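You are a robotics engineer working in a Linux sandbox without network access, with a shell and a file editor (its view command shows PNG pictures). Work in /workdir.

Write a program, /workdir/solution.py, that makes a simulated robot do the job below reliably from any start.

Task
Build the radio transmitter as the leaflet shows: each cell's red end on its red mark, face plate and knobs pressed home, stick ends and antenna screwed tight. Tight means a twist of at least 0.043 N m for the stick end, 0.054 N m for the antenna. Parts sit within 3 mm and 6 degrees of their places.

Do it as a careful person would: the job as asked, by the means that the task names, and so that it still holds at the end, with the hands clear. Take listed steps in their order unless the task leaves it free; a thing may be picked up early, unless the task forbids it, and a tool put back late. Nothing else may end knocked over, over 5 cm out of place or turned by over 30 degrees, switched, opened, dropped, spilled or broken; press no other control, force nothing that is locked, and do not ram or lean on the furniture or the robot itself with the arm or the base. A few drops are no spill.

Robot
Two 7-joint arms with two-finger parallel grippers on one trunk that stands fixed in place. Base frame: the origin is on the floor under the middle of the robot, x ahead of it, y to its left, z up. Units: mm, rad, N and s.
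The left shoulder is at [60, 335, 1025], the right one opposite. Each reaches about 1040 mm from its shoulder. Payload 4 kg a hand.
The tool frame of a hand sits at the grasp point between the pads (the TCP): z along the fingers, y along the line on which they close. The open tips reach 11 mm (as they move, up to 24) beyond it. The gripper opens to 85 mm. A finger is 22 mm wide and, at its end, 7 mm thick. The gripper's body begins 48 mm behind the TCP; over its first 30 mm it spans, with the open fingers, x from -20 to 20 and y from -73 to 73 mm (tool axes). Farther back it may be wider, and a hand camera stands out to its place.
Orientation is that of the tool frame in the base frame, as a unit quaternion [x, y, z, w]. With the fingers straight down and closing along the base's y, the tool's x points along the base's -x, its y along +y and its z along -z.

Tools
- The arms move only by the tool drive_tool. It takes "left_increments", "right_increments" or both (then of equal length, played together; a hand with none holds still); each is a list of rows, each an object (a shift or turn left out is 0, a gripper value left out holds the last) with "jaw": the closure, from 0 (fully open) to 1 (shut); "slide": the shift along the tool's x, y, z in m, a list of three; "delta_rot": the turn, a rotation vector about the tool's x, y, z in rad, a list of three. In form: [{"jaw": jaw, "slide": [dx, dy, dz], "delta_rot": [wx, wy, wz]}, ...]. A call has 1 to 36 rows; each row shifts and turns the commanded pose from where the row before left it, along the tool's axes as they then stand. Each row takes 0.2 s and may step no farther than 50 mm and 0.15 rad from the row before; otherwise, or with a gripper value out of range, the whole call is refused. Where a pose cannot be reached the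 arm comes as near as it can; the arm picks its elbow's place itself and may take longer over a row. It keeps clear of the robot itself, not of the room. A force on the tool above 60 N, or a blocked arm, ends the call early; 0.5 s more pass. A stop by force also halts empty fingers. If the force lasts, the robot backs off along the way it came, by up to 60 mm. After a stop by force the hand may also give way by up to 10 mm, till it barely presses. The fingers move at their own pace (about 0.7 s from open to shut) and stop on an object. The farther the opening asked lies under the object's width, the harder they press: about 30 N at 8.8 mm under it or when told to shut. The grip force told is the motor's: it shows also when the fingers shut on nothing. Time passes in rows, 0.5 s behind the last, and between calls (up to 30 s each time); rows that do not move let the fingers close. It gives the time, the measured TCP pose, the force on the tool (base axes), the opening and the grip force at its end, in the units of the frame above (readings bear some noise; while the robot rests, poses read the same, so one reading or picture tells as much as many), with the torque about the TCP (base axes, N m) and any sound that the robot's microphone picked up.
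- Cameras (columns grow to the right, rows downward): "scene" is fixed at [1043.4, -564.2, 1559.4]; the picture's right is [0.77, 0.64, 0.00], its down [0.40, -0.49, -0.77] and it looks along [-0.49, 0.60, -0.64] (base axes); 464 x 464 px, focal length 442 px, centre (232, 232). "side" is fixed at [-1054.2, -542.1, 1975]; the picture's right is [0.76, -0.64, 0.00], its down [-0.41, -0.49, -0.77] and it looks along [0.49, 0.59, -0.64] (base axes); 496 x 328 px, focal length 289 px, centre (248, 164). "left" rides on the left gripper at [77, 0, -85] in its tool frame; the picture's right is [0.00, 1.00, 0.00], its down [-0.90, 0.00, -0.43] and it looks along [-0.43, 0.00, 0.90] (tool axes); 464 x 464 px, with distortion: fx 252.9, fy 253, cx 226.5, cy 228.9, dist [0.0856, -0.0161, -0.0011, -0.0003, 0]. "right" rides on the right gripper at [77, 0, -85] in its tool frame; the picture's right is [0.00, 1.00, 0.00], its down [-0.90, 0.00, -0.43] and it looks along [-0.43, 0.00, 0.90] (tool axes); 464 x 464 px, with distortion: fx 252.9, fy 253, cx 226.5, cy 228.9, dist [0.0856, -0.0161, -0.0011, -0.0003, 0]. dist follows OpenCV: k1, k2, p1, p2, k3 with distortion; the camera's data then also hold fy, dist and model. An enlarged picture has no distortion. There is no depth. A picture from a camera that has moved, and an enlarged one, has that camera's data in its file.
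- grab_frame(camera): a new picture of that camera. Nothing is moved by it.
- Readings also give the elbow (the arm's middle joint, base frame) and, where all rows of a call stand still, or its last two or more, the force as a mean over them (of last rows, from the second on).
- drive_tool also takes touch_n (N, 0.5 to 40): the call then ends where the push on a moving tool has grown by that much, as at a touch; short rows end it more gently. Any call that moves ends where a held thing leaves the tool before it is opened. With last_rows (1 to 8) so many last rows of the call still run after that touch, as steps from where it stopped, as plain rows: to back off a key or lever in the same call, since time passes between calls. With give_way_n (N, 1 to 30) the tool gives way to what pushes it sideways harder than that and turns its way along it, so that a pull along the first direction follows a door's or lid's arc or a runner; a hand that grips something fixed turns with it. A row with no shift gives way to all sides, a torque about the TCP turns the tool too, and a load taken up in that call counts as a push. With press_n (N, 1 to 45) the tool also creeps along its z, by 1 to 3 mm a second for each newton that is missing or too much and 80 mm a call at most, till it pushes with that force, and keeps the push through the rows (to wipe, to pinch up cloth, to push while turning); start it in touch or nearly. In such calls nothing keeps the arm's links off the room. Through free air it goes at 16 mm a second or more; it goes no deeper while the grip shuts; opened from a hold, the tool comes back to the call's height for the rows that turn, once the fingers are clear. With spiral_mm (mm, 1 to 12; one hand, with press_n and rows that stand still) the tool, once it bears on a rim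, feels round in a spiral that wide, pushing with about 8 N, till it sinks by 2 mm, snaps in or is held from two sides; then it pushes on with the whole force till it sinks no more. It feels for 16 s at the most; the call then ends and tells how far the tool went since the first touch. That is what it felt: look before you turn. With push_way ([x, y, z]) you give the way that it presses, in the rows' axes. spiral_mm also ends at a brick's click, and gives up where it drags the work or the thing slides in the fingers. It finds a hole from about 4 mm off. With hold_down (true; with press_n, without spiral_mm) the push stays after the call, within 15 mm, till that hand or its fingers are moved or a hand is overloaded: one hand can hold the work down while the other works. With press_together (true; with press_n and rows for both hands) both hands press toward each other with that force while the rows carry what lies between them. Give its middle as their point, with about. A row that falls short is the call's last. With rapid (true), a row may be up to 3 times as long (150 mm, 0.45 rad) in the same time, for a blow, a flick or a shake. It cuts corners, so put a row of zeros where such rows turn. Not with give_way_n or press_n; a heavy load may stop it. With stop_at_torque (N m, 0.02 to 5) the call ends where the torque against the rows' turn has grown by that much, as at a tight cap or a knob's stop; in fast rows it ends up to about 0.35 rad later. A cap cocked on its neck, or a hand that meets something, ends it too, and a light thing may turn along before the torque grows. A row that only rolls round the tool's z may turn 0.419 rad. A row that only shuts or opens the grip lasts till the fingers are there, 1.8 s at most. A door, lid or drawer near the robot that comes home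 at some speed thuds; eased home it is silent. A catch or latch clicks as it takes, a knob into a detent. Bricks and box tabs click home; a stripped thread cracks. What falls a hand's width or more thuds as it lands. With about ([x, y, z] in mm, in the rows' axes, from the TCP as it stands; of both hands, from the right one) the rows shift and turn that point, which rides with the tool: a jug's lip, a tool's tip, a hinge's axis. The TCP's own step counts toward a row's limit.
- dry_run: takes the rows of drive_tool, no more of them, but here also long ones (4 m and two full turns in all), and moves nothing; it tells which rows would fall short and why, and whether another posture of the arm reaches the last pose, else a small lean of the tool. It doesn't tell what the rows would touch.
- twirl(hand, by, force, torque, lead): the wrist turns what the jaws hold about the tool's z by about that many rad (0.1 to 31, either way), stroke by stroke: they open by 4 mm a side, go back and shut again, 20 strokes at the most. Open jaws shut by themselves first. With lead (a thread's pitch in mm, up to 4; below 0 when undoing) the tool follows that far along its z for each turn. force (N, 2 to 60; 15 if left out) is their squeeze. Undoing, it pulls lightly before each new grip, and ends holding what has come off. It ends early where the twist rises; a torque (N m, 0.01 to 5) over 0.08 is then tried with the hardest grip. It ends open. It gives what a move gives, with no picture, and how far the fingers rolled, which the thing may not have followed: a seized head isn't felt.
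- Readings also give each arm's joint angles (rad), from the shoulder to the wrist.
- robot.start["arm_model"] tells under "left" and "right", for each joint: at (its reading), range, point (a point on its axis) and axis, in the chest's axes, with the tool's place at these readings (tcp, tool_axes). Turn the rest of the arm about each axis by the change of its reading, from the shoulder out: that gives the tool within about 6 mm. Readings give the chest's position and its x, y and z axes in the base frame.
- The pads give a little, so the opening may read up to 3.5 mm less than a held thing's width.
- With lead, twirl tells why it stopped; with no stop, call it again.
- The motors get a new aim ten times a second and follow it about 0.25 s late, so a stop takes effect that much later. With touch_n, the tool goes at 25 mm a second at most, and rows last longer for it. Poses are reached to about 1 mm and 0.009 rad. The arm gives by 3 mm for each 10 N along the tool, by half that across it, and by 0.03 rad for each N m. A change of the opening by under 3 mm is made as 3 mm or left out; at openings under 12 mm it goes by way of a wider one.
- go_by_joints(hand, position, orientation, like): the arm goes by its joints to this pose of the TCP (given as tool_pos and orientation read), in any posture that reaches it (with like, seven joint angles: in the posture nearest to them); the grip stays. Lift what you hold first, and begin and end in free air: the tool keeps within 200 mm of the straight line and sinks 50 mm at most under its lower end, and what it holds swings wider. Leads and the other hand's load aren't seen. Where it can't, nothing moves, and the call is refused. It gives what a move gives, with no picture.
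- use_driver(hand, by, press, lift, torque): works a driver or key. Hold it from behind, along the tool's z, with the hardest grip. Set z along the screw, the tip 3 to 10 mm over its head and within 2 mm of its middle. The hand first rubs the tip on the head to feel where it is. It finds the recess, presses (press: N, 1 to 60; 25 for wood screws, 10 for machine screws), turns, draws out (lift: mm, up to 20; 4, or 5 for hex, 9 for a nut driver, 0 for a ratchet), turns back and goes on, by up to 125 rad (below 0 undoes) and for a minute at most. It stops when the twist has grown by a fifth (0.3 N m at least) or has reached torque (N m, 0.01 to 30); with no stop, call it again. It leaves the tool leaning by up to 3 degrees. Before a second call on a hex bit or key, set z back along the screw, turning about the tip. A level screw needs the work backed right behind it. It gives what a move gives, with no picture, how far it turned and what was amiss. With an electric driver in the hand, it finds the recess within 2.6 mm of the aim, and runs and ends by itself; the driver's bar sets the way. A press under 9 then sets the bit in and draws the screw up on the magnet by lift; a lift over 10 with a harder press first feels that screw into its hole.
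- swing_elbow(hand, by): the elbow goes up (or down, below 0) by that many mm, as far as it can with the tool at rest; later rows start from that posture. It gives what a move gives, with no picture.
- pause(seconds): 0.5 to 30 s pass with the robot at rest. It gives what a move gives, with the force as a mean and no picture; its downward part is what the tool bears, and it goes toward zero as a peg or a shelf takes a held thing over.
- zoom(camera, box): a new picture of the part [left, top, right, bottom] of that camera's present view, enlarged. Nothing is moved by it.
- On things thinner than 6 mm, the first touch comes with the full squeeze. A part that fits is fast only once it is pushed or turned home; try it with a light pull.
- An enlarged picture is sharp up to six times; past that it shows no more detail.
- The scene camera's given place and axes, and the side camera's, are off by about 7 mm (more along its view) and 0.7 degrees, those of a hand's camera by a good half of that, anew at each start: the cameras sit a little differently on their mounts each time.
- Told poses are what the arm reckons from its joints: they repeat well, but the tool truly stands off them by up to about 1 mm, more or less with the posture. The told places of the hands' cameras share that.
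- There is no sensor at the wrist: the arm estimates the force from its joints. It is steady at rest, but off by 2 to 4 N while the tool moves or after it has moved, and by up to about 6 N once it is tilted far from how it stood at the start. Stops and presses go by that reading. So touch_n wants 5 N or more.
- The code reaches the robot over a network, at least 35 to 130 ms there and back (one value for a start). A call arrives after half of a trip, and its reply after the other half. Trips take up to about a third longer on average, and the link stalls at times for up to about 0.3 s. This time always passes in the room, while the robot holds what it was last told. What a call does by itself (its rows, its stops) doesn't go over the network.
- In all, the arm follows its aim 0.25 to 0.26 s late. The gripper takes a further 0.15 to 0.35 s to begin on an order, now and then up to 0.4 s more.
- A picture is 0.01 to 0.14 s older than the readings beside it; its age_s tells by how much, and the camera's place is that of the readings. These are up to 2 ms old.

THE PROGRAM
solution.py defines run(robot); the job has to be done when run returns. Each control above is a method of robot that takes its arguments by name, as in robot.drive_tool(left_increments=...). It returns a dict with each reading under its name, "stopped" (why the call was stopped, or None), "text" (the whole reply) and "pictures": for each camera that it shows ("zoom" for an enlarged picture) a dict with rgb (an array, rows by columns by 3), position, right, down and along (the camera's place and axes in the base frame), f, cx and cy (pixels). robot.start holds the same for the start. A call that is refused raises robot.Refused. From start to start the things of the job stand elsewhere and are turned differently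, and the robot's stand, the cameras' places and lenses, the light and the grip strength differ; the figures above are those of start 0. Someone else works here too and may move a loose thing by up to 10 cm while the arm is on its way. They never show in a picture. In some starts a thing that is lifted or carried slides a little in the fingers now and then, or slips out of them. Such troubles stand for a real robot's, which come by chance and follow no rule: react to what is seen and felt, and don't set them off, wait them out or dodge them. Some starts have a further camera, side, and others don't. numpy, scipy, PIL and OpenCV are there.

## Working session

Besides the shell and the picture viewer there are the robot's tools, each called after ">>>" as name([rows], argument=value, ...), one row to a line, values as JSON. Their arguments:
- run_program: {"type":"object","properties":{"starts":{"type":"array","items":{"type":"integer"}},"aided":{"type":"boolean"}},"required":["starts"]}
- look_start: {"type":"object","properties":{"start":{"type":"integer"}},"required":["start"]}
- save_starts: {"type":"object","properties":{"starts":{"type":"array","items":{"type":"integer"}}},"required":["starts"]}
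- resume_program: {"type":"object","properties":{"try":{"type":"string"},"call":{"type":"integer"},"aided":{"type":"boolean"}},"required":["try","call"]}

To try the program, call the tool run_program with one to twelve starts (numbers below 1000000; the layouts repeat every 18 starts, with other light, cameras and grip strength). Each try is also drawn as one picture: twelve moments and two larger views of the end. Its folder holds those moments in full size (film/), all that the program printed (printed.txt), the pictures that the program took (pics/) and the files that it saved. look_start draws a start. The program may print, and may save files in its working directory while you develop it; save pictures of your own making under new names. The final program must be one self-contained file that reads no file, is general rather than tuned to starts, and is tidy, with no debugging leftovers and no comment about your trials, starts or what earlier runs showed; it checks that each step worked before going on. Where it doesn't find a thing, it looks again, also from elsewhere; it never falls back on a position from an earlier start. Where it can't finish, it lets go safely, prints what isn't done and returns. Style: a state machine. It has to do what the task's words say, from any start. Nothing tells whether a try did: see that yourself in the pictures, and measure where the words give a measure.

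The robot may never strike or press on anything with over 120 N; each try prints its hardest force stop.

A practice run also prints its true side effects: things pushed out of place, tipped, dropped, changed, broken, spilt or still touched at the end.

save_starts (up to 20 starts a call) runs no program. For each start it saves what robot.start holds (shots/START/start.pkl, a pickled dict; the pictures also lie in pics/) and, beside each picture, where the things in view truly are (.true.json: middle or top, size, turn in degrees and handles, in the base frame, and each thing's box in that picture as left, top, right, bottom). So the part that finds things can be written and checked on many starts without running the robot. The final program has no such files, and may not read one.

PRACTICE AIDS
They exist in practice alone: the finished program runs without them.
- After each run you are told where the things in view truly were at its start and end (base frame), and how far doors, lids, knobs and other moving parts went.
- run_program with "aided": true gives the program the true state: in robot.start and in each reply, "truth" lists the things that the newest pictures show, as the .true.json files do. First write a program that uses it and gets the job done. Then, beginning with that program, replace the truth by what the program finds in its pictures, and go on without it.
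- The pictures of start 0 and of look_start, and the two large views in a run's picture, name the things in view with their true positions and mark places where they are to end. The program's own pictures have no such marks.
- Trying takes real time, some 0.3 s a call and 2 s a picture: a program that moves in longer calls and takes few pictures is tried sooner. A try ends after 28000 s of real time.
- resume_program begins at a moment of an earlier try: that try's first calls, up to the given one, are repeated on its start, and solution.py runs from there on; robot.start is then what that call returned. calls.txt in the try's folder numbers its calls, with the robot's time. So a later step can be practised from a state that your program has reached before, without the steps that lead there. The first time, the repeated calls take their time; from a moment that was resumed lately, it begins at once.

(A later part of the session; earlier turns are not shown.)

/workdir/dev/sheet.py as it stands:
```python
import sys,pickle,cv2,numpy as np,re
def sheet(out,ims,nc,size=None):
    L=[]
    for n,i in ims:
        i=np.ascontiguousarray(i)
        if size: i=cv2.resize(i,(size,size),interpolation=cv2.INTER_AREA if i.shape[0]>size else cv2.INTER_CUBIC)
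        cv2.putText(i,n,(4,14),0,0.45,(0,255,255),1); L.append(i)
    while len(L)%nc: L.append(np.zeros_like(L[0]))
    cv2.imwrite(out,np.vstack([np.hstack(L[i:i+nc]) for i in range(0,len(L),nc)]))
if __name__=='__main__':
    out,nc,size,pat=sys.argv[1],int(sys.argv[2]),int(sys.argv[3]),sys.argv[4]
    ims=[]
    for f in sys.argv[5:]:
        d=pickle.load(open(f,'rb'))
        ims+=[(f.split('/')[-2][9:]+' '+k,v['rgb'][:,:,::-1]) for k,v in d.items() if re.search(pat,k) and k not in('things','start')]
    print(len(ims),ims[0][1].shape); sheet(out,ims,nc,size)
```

```bash
cd /workdir; grep -v '^    \.' runs/020_start0/log.txt | cut -c1-170 | head -330
```

```text
CALIBRATE #0 t0 
   mount left 4 [ 2.3 -1.6  1.1] [0.1 0.7 0.3] case [684.6  -4.5 751.2] y0.0 t0.0 bal [ 98.7 104.2 102.3]
   mount right 4 [ 1.3 -2.8  6.7] [ 0.1  0.  -0. ] case [684.7  -4.7 752.6] y0.1 t0.0 bal [ 96.3 100.5  94.5]
   red [-1, -1]
CHOOSE #33 t75 
SURVEY #33 t75 radio module
   fit find_plate face plate sup 0.94 d[-0.9 -0.4  1. ] r[-0.1 -0.1 -0. ] TRUE d[-0.3  0.4  1.4] y-90 t0
   ways menu knob 1 1.15 [564.5  22.4 759.9] y-3.2 t0.0 TRUE d[-0.5  0.4 -0.1] y162 t0
   ways trim knob 1 1.15 [533.7 237.4 760.4] y3.0 t0.0 TRUE d[-0.3  0.4  0.4] y114 t0
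   ways trim knob 1 1.12 [596.6 191.5 760.4] y2.0 t0.0 TRUE d[-0.4  0.5  0.4] y18 t0
   ways stick gimbal 1 1.04 [ 527.7 -150.1  777.9] y55.4 t0.1 TRUE d[-0.3  0.9 -0.1] y56 t0
   ways stick gimbal 1 0.61 [487.5 302.2 761.8] y132.8 t70.3 TRUE d[-40.5 453.2 -16.2] y56 t0
   ways antenna 1 0.70 [476.  316.4 746.9] y179.8 t90.0 ; 0.65 [476.  318.3 746.9] y2.5 t90.0 TRUE d[-304.   593.4  -49.1] y-90 t0
   ways cell 1 1.11 [ 569.1 -204.4  760.8] y-91.1 t90.0 TRUE d[-0.9 -0.4 -0.2] y0 t10
   ways display module 1 0.85 [ 689.  -192.3  764.9] y47.2 t0.1 TRUE d[ 0.  -0.3 -0.1] y-43 t0
   ways stick end 1 0.63 [ 602.5 -202.4  759.5] y0.9 t87.0 ; 0.61 [ 602.4 -202.3  759.5] y-2.2 t87.0 TRUE d[ -6.5 -75.4   0.5] y28 t86
   ways stick end 1 1.06 [ 608.6 -126.4  759.4] y-15.6 t87.0 TRUE d[-0.4  0.6  0.4] y28 t86
   ways stick gimbal 1 1.07 [ 764.7 -219.2  777.9] y86.0 t0.0 TRUE d[-0.3  0.8 -0.1] y-94 t0
   ways antenna 1 0.64 [ 582.7 -256.2  762.9] y91.7 t90.0 ; 0.54 [ 581.6 -258.5  758.9] y-92.8 t90.0 TRUE d[-197.3   20.8  -33.1] y-90 t0
   ways antenna 1 1.14 [ 779.6 -276.3  795.9] y-12.7 t0.0 TRUE d[-0.4  0.7 -0.1] y-90 t0
   ways antenna 1 0.62 [ 756.7 -373.3  746.9] y29.8 t90.0 ; 0.59 [ 757.  -373.2  746.9] y-147.0 t90.0 TRUE d[-23.3 -96.3 -49.1] y-90 t0
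   ways cell 1 0.97 [ 568.5 -204.7  757.1] y37.8 t81.6 TRUE d[-1.5 -0.7 -3.9] y0 t10
   ways cell 1 0.86 [ 569.6 -266.5  758.9] y-118.7 t86.7 TRUE d[-0.4 -0.5 -2.1] y-180 t10
   ways radio module 1 1.15 [ 704.9 -269.8  762.4] y84.1 t0.0 TRUE d[-0.1  0.2  0.4] y-6 t0
   ways stick end 1 1.15 [ 659.7 -276.7  759.4] y16.5 t87.0 TRUE d[-0.3  0.3  0.4] y163 t86
   ways antenna 1 1.14 [ 780.3 -276.5  795.9] y11.8 t0.1 TRUE d[ 0.3  0.5 -0.1] y-90 t0
   ways antenna 1 0.66 [ 578.3 -345.5  746.9] y-81.6 t90.0 ; 0.65 [ 572.5 -346.2  746.9] y95.4 t90.0 TRUE d[-201.7  -68.5  -49.1] y-90 t0
   ways display module 1 1.08 [ 689.5 -191.3  764.9] y47.4 t0.2 TRUE d[ 0.5  0.7 -0.1] y-43 t0
   ways antenna 1 0.99 [596.9 -50.6 762.9] y2.4 t90.0 TRUE d[-183.1  226.4  -33.1] y-90 t0
   ways antenna 1 0.39 [624.1 -82.3 793.7] y-123.4 t70.4 ; 0.30 [623.9 -81.8 791.7] y34.5 t100.7 TRUE d[-155.9  194.7   -2.3] y-90 t0
   ways antenna 1 0.54 [739.7 -60.2 762.9] y93.1 t90.0 ; 0.52 [738.3 -60.3 762.9] y-90.9 t90.0 TRUE d[-40.3 216.8 -33.1] y-90 t0
   ways antenna 1 1.15 [ 780.4 -276.5  795.9] y4.1 t0.1 TRUE d[ 0.4  0.5 -0.1] y-90 t0
CHOOSE #70 t102 radio module
INSPECT #70 t102 radio module
   ways radio module 2 1.15 [ 704.9 -270.   762.5] y84.1 t0.0 TRUE d[-0.1  0.   0.5] y-6 t0
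PLAN #74 t108 radio module
   move radio module right w22 gap5.0 c2.5 seat=True lean 26>26 take[ 705.8 -261.1  787.5] put[705.1  -4.6 791.4]
PICK #74 t108 radio module
   fit pick radio module sup 1.00 d[-0.3  0.5  0.2] r[ 0. -0.  0.] TRUE d[-0.4  0.5  0.7] y-6 t0
CARRY #80 t120 radio module
   fit attempt radio module sup 0.98 d[-0.9  0.  -0.3] r[-0.1  1.2 -0. ] TRUE d[-1.1 -0.5 -0.3] y90 t0
   fit locate_case case sup 0.76 d[-0.3 -0.7  0.6] r[ 0. -0.  0.] 
INSERT #83 t126 radio module
CHECK #87 t133 radio module
   fit seated radio module sup 1.00 d[0.5 0.6 0.1] r[ 1. -0.  0.] TRUE d[0.3 1.3 1. ] y90 t0
CHOOSE #89 t136 radio module
INSPECT #89 t136 stick gimbal
   ways stick gimbal 2 1.13 [ 764.9 -219.6  777.9] y86.1 t0.1 TRUE d[-0.1  0.4 -0.1] y-94 t0
PLAN #93 t141 stick gimbal
   move stick gimbal right w42 gap5.0 c2.3 seat=True lean 26>26 take[ 756.8 -219.1  788.8] put[714.5  33.6 793.4]
PICK #93 t141 stick gimbal
   fit pick stick gimbal sup 1.00 d[ 0.1 -0.4 -0. ] r[ 0.1 -0.1  0. ] TRUE d[-0.  -0.  -0.1] y-94 t0
CARRY #99 t152 stick gimbal
   fit attempt stick gimbal sup 0.89 d[ 0.  -0.4  0.3] r[ 0.6  0.2 -0.1] TRUE d[ 0.  -0.2 -0.1] y0 t0
   fit locate_case case sup 0.79 d[0.9 0.2 0.1] r[ 0.   0.  -0.3] 
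INSERT #102 t158 stick gimbal
CHECK #108 t166 stick gimbal
   fit seated stick gimbal sup 0.99 d[-0.4  0.3 -0.1] r[ 0.5  0.6 -0.1] TRUE d[0.2 0.2 0.5] y0 t0
CHOOSE #110 t169 stick gimbal
INSPECT #110 t169 stick gimbal
   ways stick gimbal 2 1.14 [ 528.1 -150.8  777.9] y55.7 t0.1 TRUE d[ 0.1  0.2 -0.1] y56 t0
PLAN #114 t175 stick gimbal
   move stick gimbal right w42 gap5.0 c2.7 seat=True lean 13>13 take[ 531.5 -153.2  790.2] put[715.4 -56.4 794.8]
PICK #114 t175 stick gimbal
   fit pick stick gimbal sup 0.99 d[ 0.4 -0.1  0.2] r[ 0.1  0.1 -0. ] TRUE d[0.4 0.1 0.1] y56 t0
CARRY #120 t188 stick gimbal
   fit attempt stick gimbal sup 0.86 d[0.  0.1 0.3] r[0.3 0.1 0. ] TRUE d[ 0.4 -0.1  0.1] y0 t0
   fit locate_case case sup 0.87 d[ 0.2 -0.  -0.1] r[-0. -0. -0.] 
INSERT #123 t192 stick gimbal
CHECK #127 t199 stick gimbal
   fit seated stick gimbal sup 0.99 d[0.1 0.3 0.3] r[ 0.4  0.7 -0. ] TRUE d[0.5 0.2 0.7] y0 t0
CHOOSE #129 t201 stick gimbal
INSPECT #129 t201 cell
   ways cell 2 1.09 [ 569.8 -204.   760.8] y-89.8 t90.0 TRUE d[-0.2  0.  -0.2] y0 t10
PLAN #133 t207 cell
   move cell right w18 gap5.0 c3.7 seat=True lean 0>0 take[ 570.5 -204.   782.5] put[664.6  34.9 793.2]
PICK #133 t207 cell
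   fit pick cell sup 0.95 d[-0.7  0.1 -0. ] r[-0.  -0.1 -0.1] TRUE d[-0.9  0.2 -0.2] y0 t10
CARRY #139 t219 cell
   fit attempt cell sup 0.65 d[-0.1 -0.8  1.3] r[-0.2  0.   0.4] TRUE d[-0.5  0.8  1.4] y-90 t10
   fit attempt cell sup 0.42 d[-0.1  0.   0.4] r[-14.  -0.   0.] TRUE d[-0.4  6.9 -2. ] y-90 t10
   fit attempt cell sup 0.53 d[-0.1 -0.8  0.5] r[-4.8 -0.   0.1] TRUE d[-0.4  5.7 -0.3] y-90 t10
   fit attempt cell sup 0.52 d[-0.1 -1.6 -0.6] r[5.9 0.  0.2] TRUE d[-0.4  5.2  0.6] y-90 t10
   fit attempt cell sup 0.43 d[ 0.1 -2.2 -0.6] r[-1.2 -0.1  0.2] TRUE d[-0.3  4.4 -5.7] y-90 t10
   fit attempt cell sup 0.42 d[-0.1  0.8  2.1] r[-1.3  0.   0.1] TRUE d[-0.4  7.4 -3. ] y-90 t10
   fit attempt cell sup 0.50 d[-0.1 -0.4  2.2] r[7.8 0.  0.1] TRUE d[-0.4  6.4 -1.3] y-90 t10
   fit attempt cell sup 0.52 d[-0.1  0.3  0.6] r[-8.9 -0.   0.2] TRUE d[-0.4  2.1 -0.9] y-90 t10
   fit attempt cell sup 0.65 d[-0.1 -0.8  1.3] r[-0.2  0.   0.4] TRUE d[-0.5  0.8  1.4] y-90 t10
   fit attempt cell sup 0.62 d[-0.1 -1.6  0.7] r[10.1  0.1  0.4] TRUE d[-0.5  0.2  2.7] y-90 t10
   fit attempt cell sup 0.43 d[0.  2.2 0.9] r[-3.2 -0.   0.2] TRUE d[-0.3  3.9 -4.6] y-90 t10
   fit attempt cell sup 0.51 d[-0.   1.3  1.6] r[4.9 0.  0.3] TRUE d[-0.3  2.8 -2.3] y-90 t10
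   fit attempt cell sup 0.55 d[-0.1 -0.6  2.8] r[7.4 0.  0.1] TRUE d[-0.4  1.1 -0.7] y-90 t10
   fit attempt cell sup 0.37 d[-0.1  0.4  0.3] r[-1.  -0.1  0.4] TRUE d[-0.5 -2.9  0.3] y-90 t10
   fit attempt cell sup 0.38 d[-0.3 -0.2  1.2] r[ 6.  -0.   0.7] TRUE d[-0.7 -3.7  2.5] y-90 t10
   fit attempt cell sup 0.57 d[-0.1  3.1  0.7] r[6.3 0.  0.1] TRUE d[-0.4 -0.2  2. ] y-90 t10
   fit attempt cell sup 0.29 d[-0.5 -2.1 -1.2] r[ 7.4 -0.1  0.3] TRUE d[-0.9 -5.9 -4.7] y-90 t10
   fit attempt cell sup 0.27 d[ 0.1 -1.7  0.4] r[ 5.  -0.   0.5] TRUE d[-0.2 -5.2 -3.6] y-90 t10
   fit attempt cell sup 0.29 d[-0.1  0.4  2. ] r[ 4.  -0.  -0.3] TRUE d[-0.3 -2.9 -2.1] y-90 t10
   fit locate_case case sup 0.74 d[-0.4  1.6  0. ] r[ 0.  -0.   0.7] 
INSERT #142 t224 cell
CHECK #146 t229 cell
   fit seated cell sup 0.61 d[0.1 0.1 1.1] r[ 0.5 -0.  -0.6] TRUE d[-1.1  0.9  1.7] y-90 t11
CHOOSE #148 t232 cell
INSPECT #148 t232 cell
   ways cell 2 1.15 [ 570.2 -265.3  760.9] y87.6 t90.0 TRUE d[ 0.2  0.7 -0.1] y-180 t10
PLAN #152 t238 cell
   move cell right w18 gap5.0 c2.8 seat=True lean 0>0 take[ 569.5 -265.3  782.6] put[664.3 -43.9 793.2]
PICK #152 t238 cell
   fit pick cell sup 0.86 d[-0.5 -0.7  0. ] r[-0.  -0.  -0.3] TRUE d[-0.3 -0.  -0.1] y-180 t10
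CARRY #158 t248 cell
   fit attempt cell sup 0.72 d[-0.1  1.4  0.8] r[ 0.6 -0.   0.4] TRUE d[-0.2  0.7  1.7] y-90 t8
   fit locate_case case sup 0.94 d[ 0.4 -1.4  0.4] r[ 0.   0.  -0.7] 
INSERT #161 t253 cell
CHECK #166 t259 cell
   fit seated cell sup 0.93 d[-0.2 -0.4  1.8] r[ 1.1 -0.  -0.4] TRUE d[0.2 1.5 2.9] y-91 t11
CHOOSE #168 t262 cell
INSPECT #168 t262 display module
   ways display module 2 1.05 [ 688.5 -191.7  765. ] y47.4 t0.0 TRUE d[-0.5  0.3 -0. ] y-43 t0
PLAN #172 t267 display module
   move display module right w53 gap5.0 c0.4 seat=True lean 13>13 take[ 686.5 -194.   787.4] put[617.3   0.3 792.3]
PICK #172 t267 display module
   fit pick display module sup 0.82 d[ 0.3 -0.7  0.2] r[-0.   0.   0.1] TRUE d[-0.1 -0.4  0.2] y-43 t0
CARRY #178 t277 display module
   fit attempt display module sup 0.98 d[0.9 0.1 0.3] r[-0.  -0.8  0.3] TRUE d[-0.9 -0.6  0.2] y-90 t1
   fit locate_case case sup 0.81 d[-0.7 -0.  -0.1] r[-0.  -0.   0.4] 
INSERT #181 t281 display module
CHECK #185 t287 display module
   fit seated display module sup 0.98 d[ 0.6 -0.6  0.3] r[ 0.2  0.1 -0. ] TRUE d[0.1 0.2 1.1] y-90 t0
CHOOSE #187 t290 display module
REVIEW #187 t290 display module
   fit locate_case case sup 0.96 d[-0.   0.2  0. ] r[0. 0. 0.] 
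   fit seated radio module sup 0.76 d[ 0.1 -0.4  0.5] r[ 0.1 -0.3  0.1] TRUE d[-0.9  0.9  1.9] y90 t0
   fit seated stick gimbal sup 0.98 d[ 0.   0.  -0.1] r[ 0.4  0.4 -0.2] TRUE d[-0.4  0.4  0.8] y0 t0
   fit seated stick gimbal sup 0.98 d[ 0.1 -0.3 -0.3] r[ 0.3  0.3 -0.1] TRUE d[0.1 1.1 0.4] y0 t0
   fit seated cell sup 0.51 d[-0.6  1.   0.7] r[ 0.1  0.  -0.2] TRUE d[-1.   0.8  1.6] y-90 t11
   fit seated cell sup 0.44 d[ 0.2 -0.4  0.6] r[0.3 0.1 1.3] TRUE d[-0.2  1.4  1.5] y-91 t11
   fit seated display module sup 0.64 d[ 0.2 -0.3  1.7] r[ 0.4  0.2 -0.1] TRUE d[-0.2  0.6  2.5] y-90 t0
CHOOSE #189 t293 display module
INSPECT #189 t293 cell
   ways cell 2 0.80 [664.4  35.9 771.9] y0.8 t90.1 TRUE d[ 0.4 -0.1  0.9] y-90 t11
   ways cell 2 0.74 [664.5  35.8 771.9] y1.0 t90.1 TRUE d[ 0.5 -0.2  0.9] y-90 t11
PLAN #193 t298 cell
CHOOSE #193 t298 cell
INSPECT #193 t298 cell
   ways cell 2 0.88 [663.8 -45.5 771.9] y83.7 t90.0 TRUE d[-0.2  0.5  0.9] y-91 t11
   ways cell 2 0.87 [663.7 -45.5 771.8] y179.7 t90.0 TRUE d[-0.3  0.5  0.8] y-91 t11
PLAN #197 t303 cell
CHOOSE #197 t303 cell
INSPECT #197 t303 face plate
   ways face plate 1 0.98 [709.9 200.6 775.9] y0.2 t0.3 TRUE d[-0.1  0.6  1.9] y-90 t0
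PLAN #199 t306 face plate
   move face plate left w14 gap5.0 c0.4 seat=True lean 13>13 take[709.8 200.7 798.8] put[684.4  -4.9 818.2]
PICK #199 t306 face plate
   fit locate_case case sup 0.93 d[-0.1  0.2 -1.3] r[-0.1 -0.1 -0.1] 
   fit pick face plate sup 1.00 d[-0.5  0.2 -0.6] r[ 0.  -0.5 -0.1] TRUE d[-0.7  0.9  1.1] y-90 t0
CARRY #208 t323 face plate
   fit attempt face plate sup 0.94 d[-0.2  0.  -0. ] r[ 0.4 -0.   0.2] TRUE d[-1.5  1.2  0.5] y-90 t0
INSERT #211 t327 face plate
CHECK #217 t338 face plate
   fit seated face plate sup 1.00 d[0.9 0.5 1.2] r[-0.3  0.2 -0.2] TRUE d[-0.5  0.9  0.3] y-90 t0
CHOOSE #219 t342 face plate
INSPECT #219 t342 stick end
   ways stick end 2 1.11 [ 610.3 -129.4  759.4] y-13.5 t87.0 TRUE d[-0.7  1.6  0.4] y-54 t87
PLAN #223 t347 stick end
   move stick end right w15 gap5.0 c3.8 seat=True lean 48>39 take[ 597.  -137.3  777.6] put[711.8  25.3 826.4]
PICK #223 t347 stick end
   fit pick stick end sup 1.00 d[ 0.9 -1.4 -0. ] r[-0.  0.  0.] TRUE d[0.2 0.2 0.4] y-54 t87
CARRY #232 t366 stick end
   fit attempt stick end sup 0.76 d[0.6 0.3 0.1] r[-0.9 -0.3 -0. ] TRUE d[-0.2  1.9  1. ] y-127 t2
   fit locate_case face plate sup 0.68 d[1.1 3.2 0.4] r[ 0.  -0.  -0.4] TRUE d[-0.3  3.7 -0.6] y-90 t0
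INSERT #235 t373 stick end
SCREW #240 t397 stick end
   fit locate_case face plate sup 0.90 d[-2.6 -4.1  0.3] r[-0.  -0.   0.2] TRUE d[-0.9  0.5 -0.3] y-90 t0
TEST #294 t609 stick end
   fit flute_pattern stick end sup 1.00 d[ 0.5  0.6 -0.6] r[ 0.6 -0.2  0.1] TRUE d[-0.2  1.2 -0.9] y-128 t0
   pattern corr 1.00 peak 19
   fit locate_case face plate sup 0.98 d[0.6 0.3 0.2] r[-0.  -0.  -0.4] TRUE d[-1.3 -0.  -0.1] y-90 t0
   fit flute_pattern stick end sup 1.00 d[ 0.   0.5 -0.6] r[ 0.5 -0.1  0.1] TRUE d[-0.8  1.3 -0.6] y-129 t0
   pattern corr 0.81 peak 19
CHECK #304 t634 stick end
   fit seated stick end sup 0.97 d[0.1 0.8 0.1] r[ 0.6  0.1 -0.4] TRUE d[-0.7  1.6  0.1] y-129 t0
CHOOSE #306 t637 stick end
INSPECT #306 t637 stick end
   ways stick end 2 1.15 [ 661.3 -272.9  759.5] y59.5 t87.0 ; 1.04 [ 661.2 -272.9  759.5] y11.8 t87.1 TRUE d[0.3 0.1 0.5] y80 t87
   ways stick end 3 1.15 [ 661.5 -272.8  759.5] y61.4 t87.0 TRUE d[0.5 0.2 0.5] y80 t87
PLAN #313 t650 stick end
   move stick end right w25 gap5.0 c7.8 seat=False lean 3>3 take[ 660.4 -272.5  779.8] put[ 560.3 -130.9  779.8]
PICK #313 t650 stick end
   fit pick stick end sup 1.00 d[-0.1 -0.4  0.1] r[ 0.   0.  -0.2] TRUE d[ 0.4 -0.1  0.5] y80 t87
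CARRY #319 t667 stick end
   fit attempt stick end sup 0.93 d[-0.6 -0.4 -1.3] r[-0.   0.1  0.1] TRUE d[-1.  -0.5 -1. ] y36 t87
SET_DOWN #322 t671 stick end
INSPECT #326 t676 stick end
   ways stick end 2 1.14 [ 562.2 -131.9  759.4] y16.9 t87.0 ; 1.00 [ 562.1 -131.7  759.4] y-136.9 t87.1 TRUE d[0.2 0.1 0.4] y35 t87
   ways stick end 3 1.14 [ 562.3 -131.9  759.4] y18.5 t87.0 TRUE d[0.3 0.1 0.4] y35 t87
PLAN #332 t686 stick end
   move stick end right w15 gap5.0 c3.2 seat=True lean 48>39 take[ 570.1 -145.2  777.6] put[710.7 -69.4 827.3]
PICK #332 t686 stick end
   fit pick stick end sup 1.00 d[-0.   0.1  0. ] r[-0. -0.  0.] TRUE d[0.3 0.3 0.4] y35 t87
CARRY #338 t697 stick end
   fit attempt stick end sup 0.67 d[-0.6 -0.6  0.4] r[ 1.1  0.1 -0. ] TRUE d[-1.3  1.1  1.5] y-138 t1
   fit attempt stick end sup 0.60 d[-0.5 -1.7 -3.3] r[-3.8  0.9  0. ] TRUE d[-0.7  3.4  0.8] y-138 t1
   fit attempt stick end sup 0.49 d[-0.4 -0.6 -2.9] r[-2.2  0.8 -0. ] TRUE d[-0.5  4.8  1.3] y-138 t1
   fit attempt stick end sup 0.31 d[-0.5 -0.2  0.1] r[-0.9  0.4 -0.1] TRUE d[-0.6  5.3  4.2] y-138 t1
   fit attempt stick end sup 0.34 d[-0.4 -1.4  0. ] r[-2.7  0.5  0. ] TRUE d[-0.   6.9  0.2] y-138 t1
   fit attempt stick end sup 0.45 d[-0.3 -0.5  0.5] r[-0.5  0.2  0. ] TRUE d[0.  8.  0.7] y-138 t1
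   fit attempt stick end sup 0.45 d[-0.3 -0.2  0.5] r[-1.   0.2 -0. ] TRUE d[0.  8.3 0.7] y-138 t1
   fit attempt stick end sup 0.63 d[-0.2  0.8  0.1] r[-4.   1.   0.1] TRUE d[-1.   2.   1.1] y-138 t1
   fit attempt stick end sup 0.67 d[-0.6 -0.6  0.4] r[ 1.1  0.1 -0. ] TRUE d[-1.3  1.1  1.5] y-138 t1
   fit attempt stick end sup 0.54 d[-0.7 -0.7  0.5] r[-2.1  0.7 -0.1] TRUE d[-1.5  0.7  1.5] y-138 t1
   fit attempt stick end sup 0.34 d[-0.5 -0.6 -0.1] r[0.4 0.1 0. ] TRUE d[-0.7  4.1 -3. ] y-138 t1
   fit attempt stick end sup 0.57 d[-0.6 -1.6  3.7] r[ 4.4 -0.3  0. ] TRUE d[-0.8  3.5  0.8] y-138 t1
   fit attempt stick end sup 0.47 d[-0.3  0.5  2. ] r[-0.1  0.2 -0.1] TRUE d[-0.6  5.3 -0.9] y-138 t1
   fit attempt stick end sup 0.46 d[-0.5  0.1  0. ] r[0.7 0.2 0.1] TRUE d[-1.9 -2.  -2. ] y-138 t1
   fit attempt stick end sup 0.38 d[-0.6  0.   0.7] r[ 0.7  0.2 -0. ] TRUE d[-2.  -2.1 -1.3] y-138 t1
   fit attempt stick end sup 0.40 d[-0.6  0.3  1. ] r[-1.2  0.4 -0.1] TRUE d[-2.  -2.1 -1. ] y-138 t1
   fit attempt stick end sup 0.38 d[-0.5  0.1  1.8] r[ 0.6 -0.   0. ] TRUE d[-1.3  1.  -4.2] y-138 t1
   fit attempt stick end sup 0.29 d[-0.5  0.   0.4] r[ 0.5  0.  -0. ] TRUE d[-1.4  0.9 -5.6] y-138 t1
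   fit attempt stick end sup 0.30 d[-0.5  0.2  1.9] r[-0.6  0.2 -0. ] TRUE d[-1.4  1.  -4.1] y-138 t1
   fit locate_case face plate sup 0.80 d[0.3 1.8 1.2] r[0.1 0.1 0.2] TRUE d[-1.   1.7  1.1] y-90 t0
INSERT #341 t706 stick end
SCREW #346 t713 stick end
   fit locate_case face plate sup 0.98 d[ 0.4 -2.2 -0. ] r[ 0.   0.  -0.1] TRUE d[-0.5 -0.4  1.1] y-90 t0
TEST #399 t915 stick end
   fit flute_pattern stick end sup 1.00 d[-0.6 -0.6  0.2] r[-0.5 -0.3  0.1] TRUE d[-0.1 -0.3  1.3] y-137 t0
   pattern corr 0.50 peak 19
   fit locate_case face plate sup 0.97 d[0.3 0.  0.1] r[-0.   0.   0.1] TRUE d[-0.2  0.6  1.1] y-90 t0
   fit flute_pattern stick end sup 1.00 d[-0.5 -0.6  0.1] r[-0.4 -0.2  0.1] TRUE d[ 0.3 -0.1  1.2] y-138 t0
   pattern corr 0.86 peak 19
CHECK #409 t940 stick end
   fit seated stick end sup 0.97 d[-0.2 -0.3  0.6] r[-0.4 -0.1 -0. ] TRUE d[0.6 0.1 1.6] y-138 t0
CHOOSE #411 t942 stick end
INSPECT #411 t942 menu knob
   ways menu knob 2 1.15 [564.7  22.3 759.9] y-3.4 t0.0 TRUE d[-0.3  0.3 -0.1] y162 t0
PLAN #415 t947 menu knob
   move menu knob right w26 gap5.0 c0.6 seat=True lean 0>0 take[564.7  22.3 780.2] put[620.6 -67.4 818.8]
PICK #415 t947 menu knob
   fit pick menu knob sup 1.00 d[1.  0.4 0. ] r[0.  0.  2.1] TRUE d[ 0.7  0.7 -0. ] y162 t0
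CARRY #421 t958 menu knob
   fit attempt menu knob sup 0.88 d[0.  0.1 0.1] r[ 0.4 -0.   0. ] TRUE d[ 0.2 -0.5 -0.1] y44 t0
   fit locate_case face plate sup 0.99 d[-0.1  0.3  0.1] r[ 0.  0. -0.] TRUE d[-0.4 -0.1  1.3] y-90 t0
INSERT #424 t964 menu knob
CHECK #432 t975 menu knob
   fit seated menu knob sup 1.00 d[ 0.8  0.7 -1.2] r[-0.1  0.2  0.1] TRUE d[0.3 0.8 0.5] y44 t0
CHOOSE #434 t978 menu knob
INSPECT #434 t978 trim knob
   ways trim knob 2 1.14 [596.9 191.4 760.4] y10.4 t0.0 TRUE d[-0.1  0.4  0.4] y18 t0
PLAN #438 t984 trim knob
   move trim knob left w16 gap5.0 c0.7 seat=True lean 13>13 take[594.9 188.  780.2] put[753.9  57.1 819.2]
PICK #438 t984 trim knob
   fit pick trim knob sup 0.96 d[-0.6  0.5  0. ] r[-0.  -0.   0.8] TRUE d[-0.7  0.9  0.4] y18 t0
CARRY #445 t999 trim knob
   fit attempt trim knob sup 0.84 d[-1.2 -0.  -0.6] r[0.1 0.5 0. ] TRUE d[-0.6  1.4 -0.6] y-48 t1
   fit locate_case face plate sup 0.88 d[ 1.   1.2 -0.1] r[-0.  0.  0.] TRUE d[-0.3  1.1  1.1] y-90 t0
INSERT #448 t1003 trim knob
PRESS #454 t1013 trim knob
CHECK #459 t1021 trim knob
   fit seated trim knob sup 0.99 d[-1.  -0.7 -1. ] r[ 0.  -0.1 -0.2] TRUE d[-1.1  0.3  1.3] y-52 t0
CHOOSE #461 t1025 trim knob
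INSPECT #461 t1025 trim knob
   ways trim knob 2 1.15 [533.7 237.6 760.4] y-5.3 t0.0 TRUE d[-0.3  0.6  0.4] y114 t0
PLAN #465 t1030 trim knob
   move trim knob left w16 gap5.0 c1.5 seat=True lean 26>26 take[535.2 246.5 781.6] put[750.  -63.1 820.3]
PICK #465 t1030 trim knob
   fit pick trim knob sup 1.00 d[ 0.8  0.3 -0. ] r[-0.   0.  -0.7] TRUE d[0.5 0.9 0.4] y114 t0
CARRY #471 t1042 trim knob
   fit attempt trim knob sup 0.84 d[ 1.  -0.5 -0.8] r[0.5 1.4 0. ] TRUE d[-1.3  1.1 -1.2] y-166 t1
   fit locate_case face plate sup 0.75 d[-0.7  0.4 -0.1] r[ 0.  -0.   0.2] TRUE d[-1.   1.4  1. ] y-90 t0
INSERT #474 t1047 trim knob
CHECK #480 t1058 trim knob
   fit seated trim knob sup 1.00 d[ 0.6  1.3 -1. ] r[-0.4 -0.1  0.3] TRUE d[-0.4  1.6  1. ] y-167 t0
CHOOSE #482 t1062 trim knob
INSPECT #482 t1062 antenna
   ways antenna 2 1.15 [ 780.5 -276.6  795.9] y4.7 t0.1 TRUE d[ 0.5  0.4 -0.1] y-90 t0
PLAN #487 t1071 antenna
   move antenna right w14 gap5.0 c0.6 seat=True lean 26>26 take[ 775.4 -270.8  798. ] put[754.6 -10.  835.5]
PICK #487 t1071 antenna
   fit pick antenna sup 1.00 d[-1.   0.1  0. ] r[ 0.  -0.  -0.3] TRUE d[-0.5  0.6 -0.1] y-90 t0
CARRY #495 t1092 antenna
   fit attempt antenna sup 0.65 d[-0.5 -0.1 -0.7] r[ 1.1 -0.7  0. ] TRUE d[-0.2  0.1 -0.9] y14 t0
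   fit attempt antenna sup 0.26 d[ 2.4  3.5 -1.2] r[ 6.6 -4.7  0. ] TRUE d[ 1.1  1.3 -3.8] y14 t0
   fit attempt antenna sup 0.56 d[ 0.3  1.2 -0.7] r[ 3.6 -2.4  0. ] TRUE d[-1.6 -1.8 -3. ] y14 t0
   fit attempt antenna sup 0.47 d[-1.  -1.   0.7] r[ 0.2 -0.1  0. ] TRUE d[-3.4 -4.7 -1.6] y14 t0
   fit attempt antenna sup 0.39 d[ 0.3  1.1 -0.4] r[ 7.7 -5.4  0. ] TRUE d[ 0.4  0.8 -7.6] y14 t0
   fit attempt antenna sup 0.73 d[-0.5 -0.3 -0.5] r[ 3.1 -1.9  0. ] TRUE d[-1.2 -1.6 -7.4] y14 t0
   fit attempt antenna sup 0.52 d[-0.4 -0.1  0.3] r[-4.   2.7 -0. ] TRUE d[-2.2 -3.  -6.8] y14 t0
   fit attempt antenna sup 0.43 d[ 0.5  0.9 -0.2] r[ 6.  -4.4  0. ] TRUE d[ 1.7  2.2 -0.6] y14 t0
   fit attempt antenna sup 0.65 d[-0.5 -0.1 -0.7] r[ 1.1 -0.7  0. ] TRUE d[-0.2  0.1 -0.9] y14 t0
   fit attempt antenna sup 0.38 d[-0.2  0.4 -0.5] r[ 0.6 -0.3  0. ] TRUE d[-0.   0.5 -0.7] y14 t0
   fit attempt antenna sup 0.48 d[ 0.4  0.7 -0.1] r[ 3.4 -2.4  0. ] TRUE d[ 2.3  3.2 -5. ] y14 t0
   fit attempt antenna sup 0.50 d[ 0.1  0.1 -0.1] r[-2.6  1.7 -0. ] TRUE d[ 1.1  1.3 -4.8] y14 t0
   fit attempt antenna sup 0.45 d[-0.8 -0.5  0.6] r[-1.2  0.8 -0. ] TRUE d[ 0.4  1.  -4.2] y14 t0
   fit attempt antenna sup 0.50 d[-0.   0.1 -0.1] r[-0.4  0.1  0. ] TRUE d[2.7 3.7 1.9] y14 t0
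   fit attempt antenna sup 0.52 d[-1.8 -2.5  1.2] r[ 0.3 -0.2 -0. ] TRUE d[0.9 1.2 3.2] y14 t0
   fit attempt antenna sup 0.47 d[-0.6 -0.7  0.1] r[-2.3  1.9  0.1] TRUE d[1.7 2.5 1.9] y14 t0
   fit attempt antenna sup 0.44 d[-0.4 -0.5 -0.1] r[ 2.7 -2.1  0.1] TRUE d[ 4.   5.6 -2.8] y14 t0
   fit attempt antenna sup 0.36 d[-0.8 -0.8  0.1] r[ 0.9 -1.1 -0. ] TRUE d[ 3.4  4.9 -2.4] y14 t0
   fit attempt antenna sup 0.62 d[-1.7 -1.9  0.1] r[-3.4  2.5  0. ] TRUE d[ 1.7  2.8 -2.6] y14 t0
   fit locate_case face plate sup 0.74 d[ 0.8 -0.8  0. ] r[0.  0.  0.2] TRUE d[-0.2 -0.4  1. ] y-90 t0
INSERT #498 t1098 antenna
SCREW #502 t1106 antenna
   fit locate_case face plate sup 0.99 d[ 0.3 -1.2  0.3] r[ 0.   0.  -0.1] TRUE d[ 0.1 -0.6  1.3] y-90 t0
TEST #537 t1225 antenna
   fit flute_pattern antenna sup 1.00 d[-0.3  0.6 -0.9] r[ 0.6  1.1 -0. ] TRUE d[0.6 0.2 1. ] y14 t0
   pattern corr 0.11 peak 34
   fit locate_case face plate sup 0.99 d[-0.9  0.3  0.2] r[ 0.   0.  -0.1] TRUE d[ 0.2 -0.3  1.5] y-90 t0
   fit flute_pattern antenna sup 1.00 d[-0.3  0.  -0.7] r[ 0.4  0.7 -0. ] TRUE d[-0.3  0.7  1.3] y14 t0
   pattern corr 0.99 peak 34
CHECK #547 t1256 antenna
   fit seated antenna sup 1.00 d[-0.1 -0.  -0.1] r[-0.   0.  -0.1] TRUE d[0.2 0.6 1.8] y14 t0
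CHOOSE #549 t1259 antenna
REVIEW #549 t1259 antenna
   fit locate_case face plate sup 1.00 d[ 0.2  0.3 -0.3] r[ 0.   0.  -0.6] TRUE d[0.4 0.2 1.2] y-91 t0
   fit seated face plate sup 0.99 d[ 0.  -0.  -0.2] r[ 0.1  0.2 -0. ] TRUE d[0.4 0.2 1.1] y-91 t0
   fit seated stick end sup 0.95 d[0.2 0.1 0.3] r[-0.5  0.7  0. ] TRUE d[ 0.2 -0.1  1.6] y-129 t0
   fit seated stick end sup 0.77 d[-0.1  0.1  0.1] r[0.6 0.2 0. ] TRUE d[0.  1.  1.1] y-138 t0
   fit seated menu knob sup 0.94 d[-0.   0.3 -1.1] r[-0.1 -0.3  0.1] TRUE d[-0.2  0.1  0.5] y44 t0
   fit seated trim knob sup 1.00 d[-0.5  0.  -0.4] r[-0.1 -0.  -0. ] TRUE d[-0.5  0.6  1.9] y-52 t0
   fit seated trim knob sup 1.00 d[-0.3  0.4 -0.6] r[-0.2 -0.   0. ] TRUE d[-0.6  0.8  1.4] y-168 t0
   fit seated antenna sup 1.00 d[-0.2  0.2 -0.3] r[ 0.2  0.4 -0. ] TRUE d[0.2 0.6 1.4] y14 t0
CHOOSE #551 t1261 antenna
FINISH #551 t1261 antenna
RECOVER #551 t1261 antenna
END t1264 calls 552 real 3370 cpu 38
```

```bash
cd /workdir; python dev/replay.py 020_start0 'attempt|seated' 139 190; cp v/a.png v/b.png;  python dev/replay.py 020_start0 'flute|attempt' 495 550
```

```text
diverged at 191: zoom vs zoom
10
diverged at 551: zoom vs zoom
3
```

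View /workdir/v/b.png

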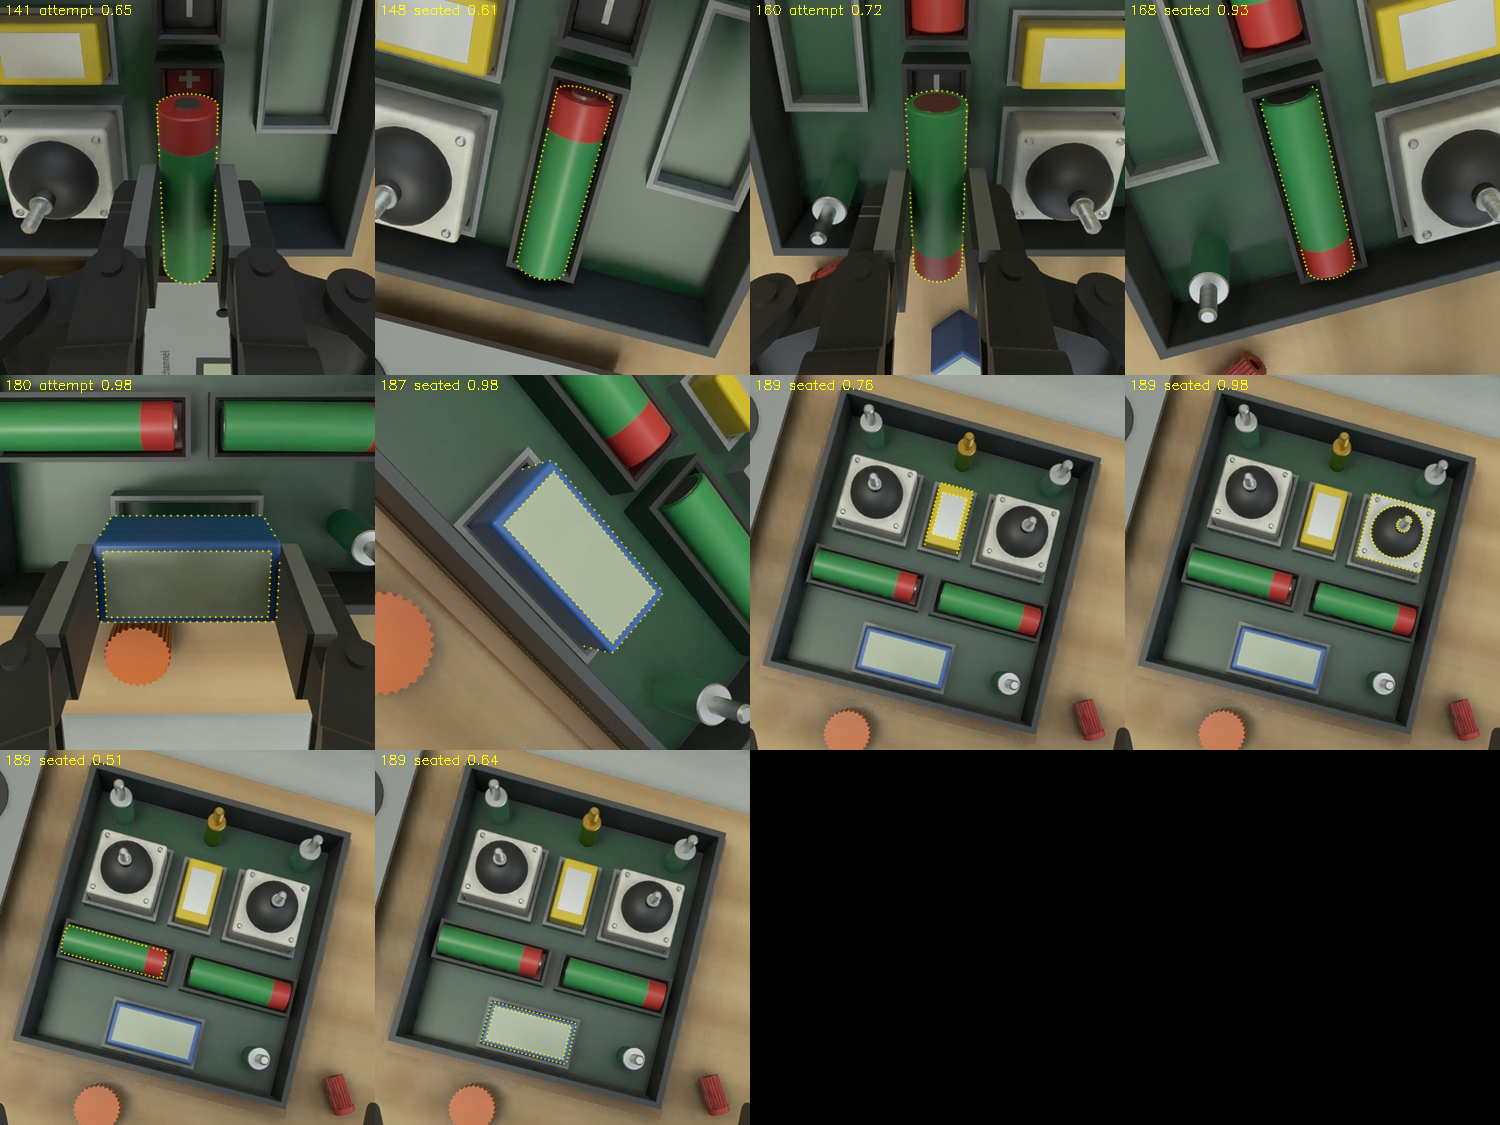

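View /workdir/v/a.png

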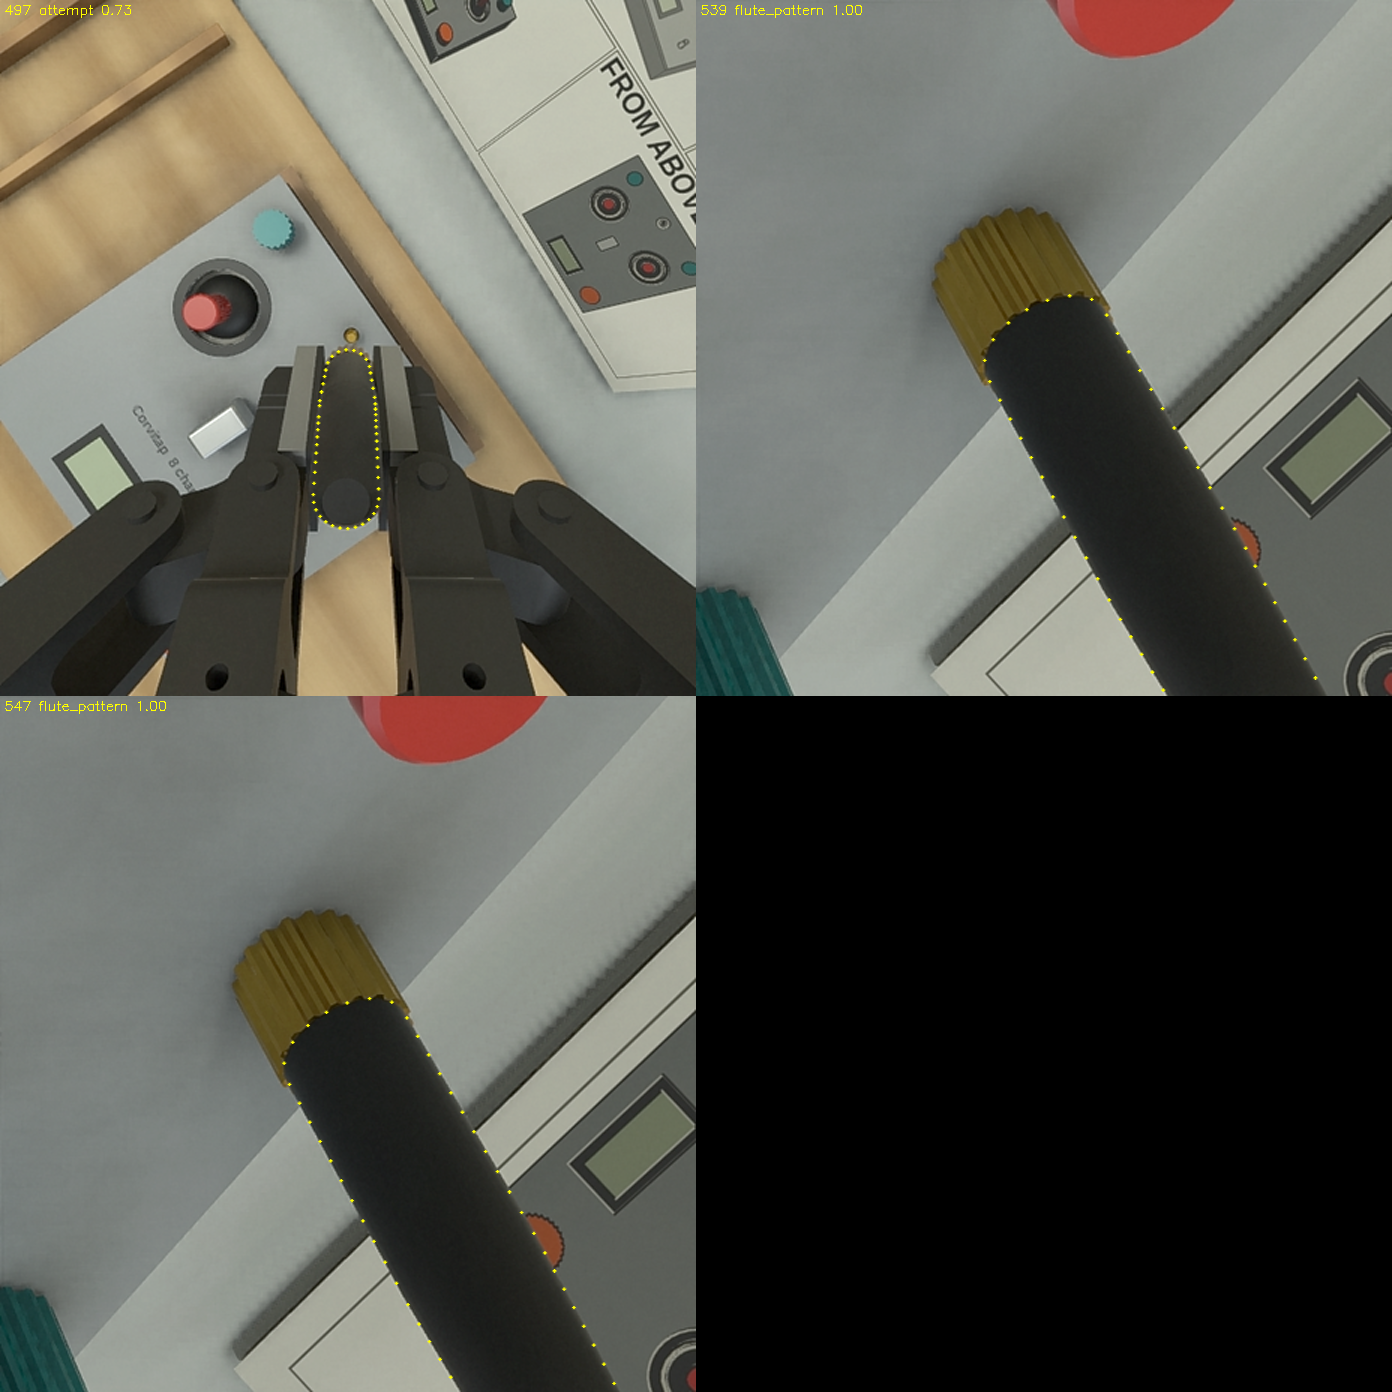

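```bash
cd /workdir; tail -60 runs/021_start0/solution.py | grep -n -A45 'x_press\|def experiment' | head -70; cat dev/x_press.py 2>/dev/null | head -50; cut -c1-250 runs/021_start0/log.txt | tail -40
```

```text
def run(robot):
    Dev.log=open('log.txt','w'); robot=Recorder(robot)
    A=Arm(robot,'right'); A.jump(A.rest)
    P=shift(560,-70,800)@spin(Z,180)@FLIPPED
    P=shift(660,-135,810)@spin(Y,-20)@spin(Z,180)@FLIPPED
    A.fly(shift(0,0,80)@P); A.grip(0)
    for mode in ('none','twice','joints','elbow','pause','touchrow'):
        L('==',mode)
        A.settle(P); A.go(P); A.go(P); A.go(shift(0,0,-45)@P,3,touch_n=6)
        if mode=='twice': A.press(16)
        A.press(22)
        try:
            if mode=='joints': A.jump(A.pose)
            if mode=='elbow': A.read(robot.swing_elbow(hand='right',by=1))
            if mode=='pause': A.read(robot.pause(seconds=0.5))
            if mode=='touchrow': A.follow([A.aim],touch_n=5)
        except Exception as e: L('EXC',e)
        L(Dev.time,A.pose[:3,3],Dev.last['right_ft_force'])
        A.follow([shift(0,0,1)@A.aim])
        A.go(shift(0,0,30)@A.aim); A.aim=A.pose
    .r n1 [ 659.8 -134.8  810. ] e[-0.2  0.2  0. ] a0.2 F[ 0.7  1.5 -0.4] w0.0  
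    .r n1 [ 659.8 -134.8  810.1] e[-0.2  0.2  0.1] a0.2 F[ 0.7  1.5 -0.4] w0.0  
    .r n16 [ 659.  -134.1  778.6] e[-1.   0.9 13.6] a0.6 F[-0.1  2.2  0.6] w0.0 touch=6 stopped in row 14 (right hand): the force on the tool changed by as mu
    .r n5 [ 659.3 -134.1  778.5] e[ 0.3  0.  -0.1] a0.3 F[-8.9 -1.8 22.7] w0.0 press=22 
    .r JUMP [ 659.6 -134.3  778.7]
45.7 [ 659.6 -134.3  778.7] [0.3, 2.4, 0.5]
    .r n1 [ 659.5 -134.5  779.4] e[ 0.2 -0.4 -0.1] a0.4 F[0.7 1.7 0.1] w0.0  
    .r n1 [ 659.  -134.5  809.1] e[-0.4 -0.2 -0.4] a0.2 F[-0.2  2.5 -0.2] w0.0  
== elbow
    .r n1 [ 660.  -134.6  810.6] e[-0.   0.4  0.6] a0.1 F[-1.2  1.9  0.3] w0.0  
    .r n1 [ 660.  -134.6  810.5] e[0.  0.4 0.5] a0.1 F[-1.2  1.9  0.4] w0.0  
    .r n1 [ 660.  -134.6  810.5] e[0.  0.4 0.5] a0.1 F[-1.2  1.9  0.4] w0.0  
    .r n16 [ 659.8 -134.5  778.5] e[-0.2  0.5 13.5] a0.3 F[ 0.   1.  -0.3] w0.0 touch=6 stopped in row 14 (right hand): the force on the tool changed by as mu
    .r n5 [ 660.4 -134.8  778.6] e[ 0.6 -0.3  0.1] a0.5 F[-8.4 -1.8 23.1] w0.0 press=22 
55.4 [ 660.4 -134.8  778.6] [-8.3, -1.8, 23.2]
    .r n1 [ 660.4 -134.8  778.6] e[ 0. -0. -1.] a0.0 F[-7.8 -1.5 21.6] w0.0  
    .r n1 [ 660.5 -135.5  794. ] e[  0.1  -0.7 -15.2] a0.5 F[-0.6  1.9  2.1] w0.0  
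== pause
    .r n3 [ 659.7 -134.4  809.8] e[-0.3  0.6 -0.2] a0.2 F[-1.6  1.2 -1.4] w0.0  
    .r n1 [ 659.8 -134.3  810. ] e[-0.2  0.7  0. ] a0.2 F[-1.6  1.3 -1.5] w0.0  
    .r n1 [ 659.7 -134.3  809.9] e[-0.3  0.7 -0.1] a0.2 F[-1.6  1.2 -1.5] w0.0  
    .r n1 [ 660.5 -135.2  810. ] e[ 0.5 -0.2  0. ] a0.3 F[ 0.4  1.1 -0.5] w0.0  
    .r n1 [ 660.4 -135.2  810. ] e[ 0.4 -0.2  0. ] a0.3 F[ 0.4  1.1 -0.5] w0.0  
    .r n16 [ 659.  -134.9  778.9] e[-1.   0.1 13.9] a0.2 F[-0.3  2.3  0.9] w0.0 touch=6 stopped in row 14 (right hand): the force on the tool changed by as mu
    .r n5 [ 659.1 -134.8  778.7] e[ 0.1  0.1 -0.2] a0.3 F[-8.6 -1.1 22. ] w0.0 press=22 
67.5 [ 659.1 -134.8  778.7] [-8.6, -1.2, 22.0]
    .r n1 [ 659.3 -134.8  778.7] e[ 0.2 -0.  -1. ] a0.1 F[-8.1 -1.5 19.9] w0.0  
    .r n1 [ 658.8 -135.   794.6] e[ -0.4  -0.2 -14.7] a0.3 F[-0.2  1.1  0.4] w0.0  
== touchrow
    .r n2 [ 660.6 -135.5  810.5] e[ 0.6 -0.5  0.5] a0.2 F[-0.6  1.8 -0.7] w0.0  
    .r n1 [ 660.5 -135.2  810.2] e[ 0.5 -0.2  0.2] a0.1 F[-0.7  1.7 -0.5] w0.0  
    .r n1 [ 660.5 -135.2  810.2] e[ 0.5 -0.2  0.2] a0.1 F[-0.6  1.8 -0.5] w0.0  
    .r n1 [ 660.3 -135.1  810.1] e[ 0.3 -0.1  0.1] a0.6 F[ 0.4  1.3 -1.3] w0.0  
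    .r n1 [ 660.2 -135.   810.1] e[ 0.2 -0.   0.1] a0.2 F[ 0.3  1.6 -0.7] w0.0  
    .r n16 [ 659.2 -134.5  778.8] e[-0.8  0.5 13.8] a0.2 F[-1.3  0.5  1. ] w0.0 touch=6 stopped in row 14 (right hand): the force on the tool changed by as mu
    .r n5 [ 659.5 -134.4  778.6] e[ 0.3  0.1 -0.2] a0.2 F[-9.  -2.8 21.9] w0.0 press=22 
    .r n1 [ 659.5 -134.4  778.6] e[0. 0. 0.] a0.0 F[-8.9 -2.8 21.9] w0.0 touch=5 
79.0 [ 659.5 -134.4  778.6] [-8.9, -2.8, 21.9]
    .r n1 [ 659.5 -134.4  778.6] e[ 0.  0. -1.] a0.0 F[-8.  -1.3 19.7] w0.0  
    .r n1 [ 659.2 -135.   794.5] e[ -0.3  -0.6 -14.7] a0.1 F[-1.   1.6 -0.9] w0.0  
```

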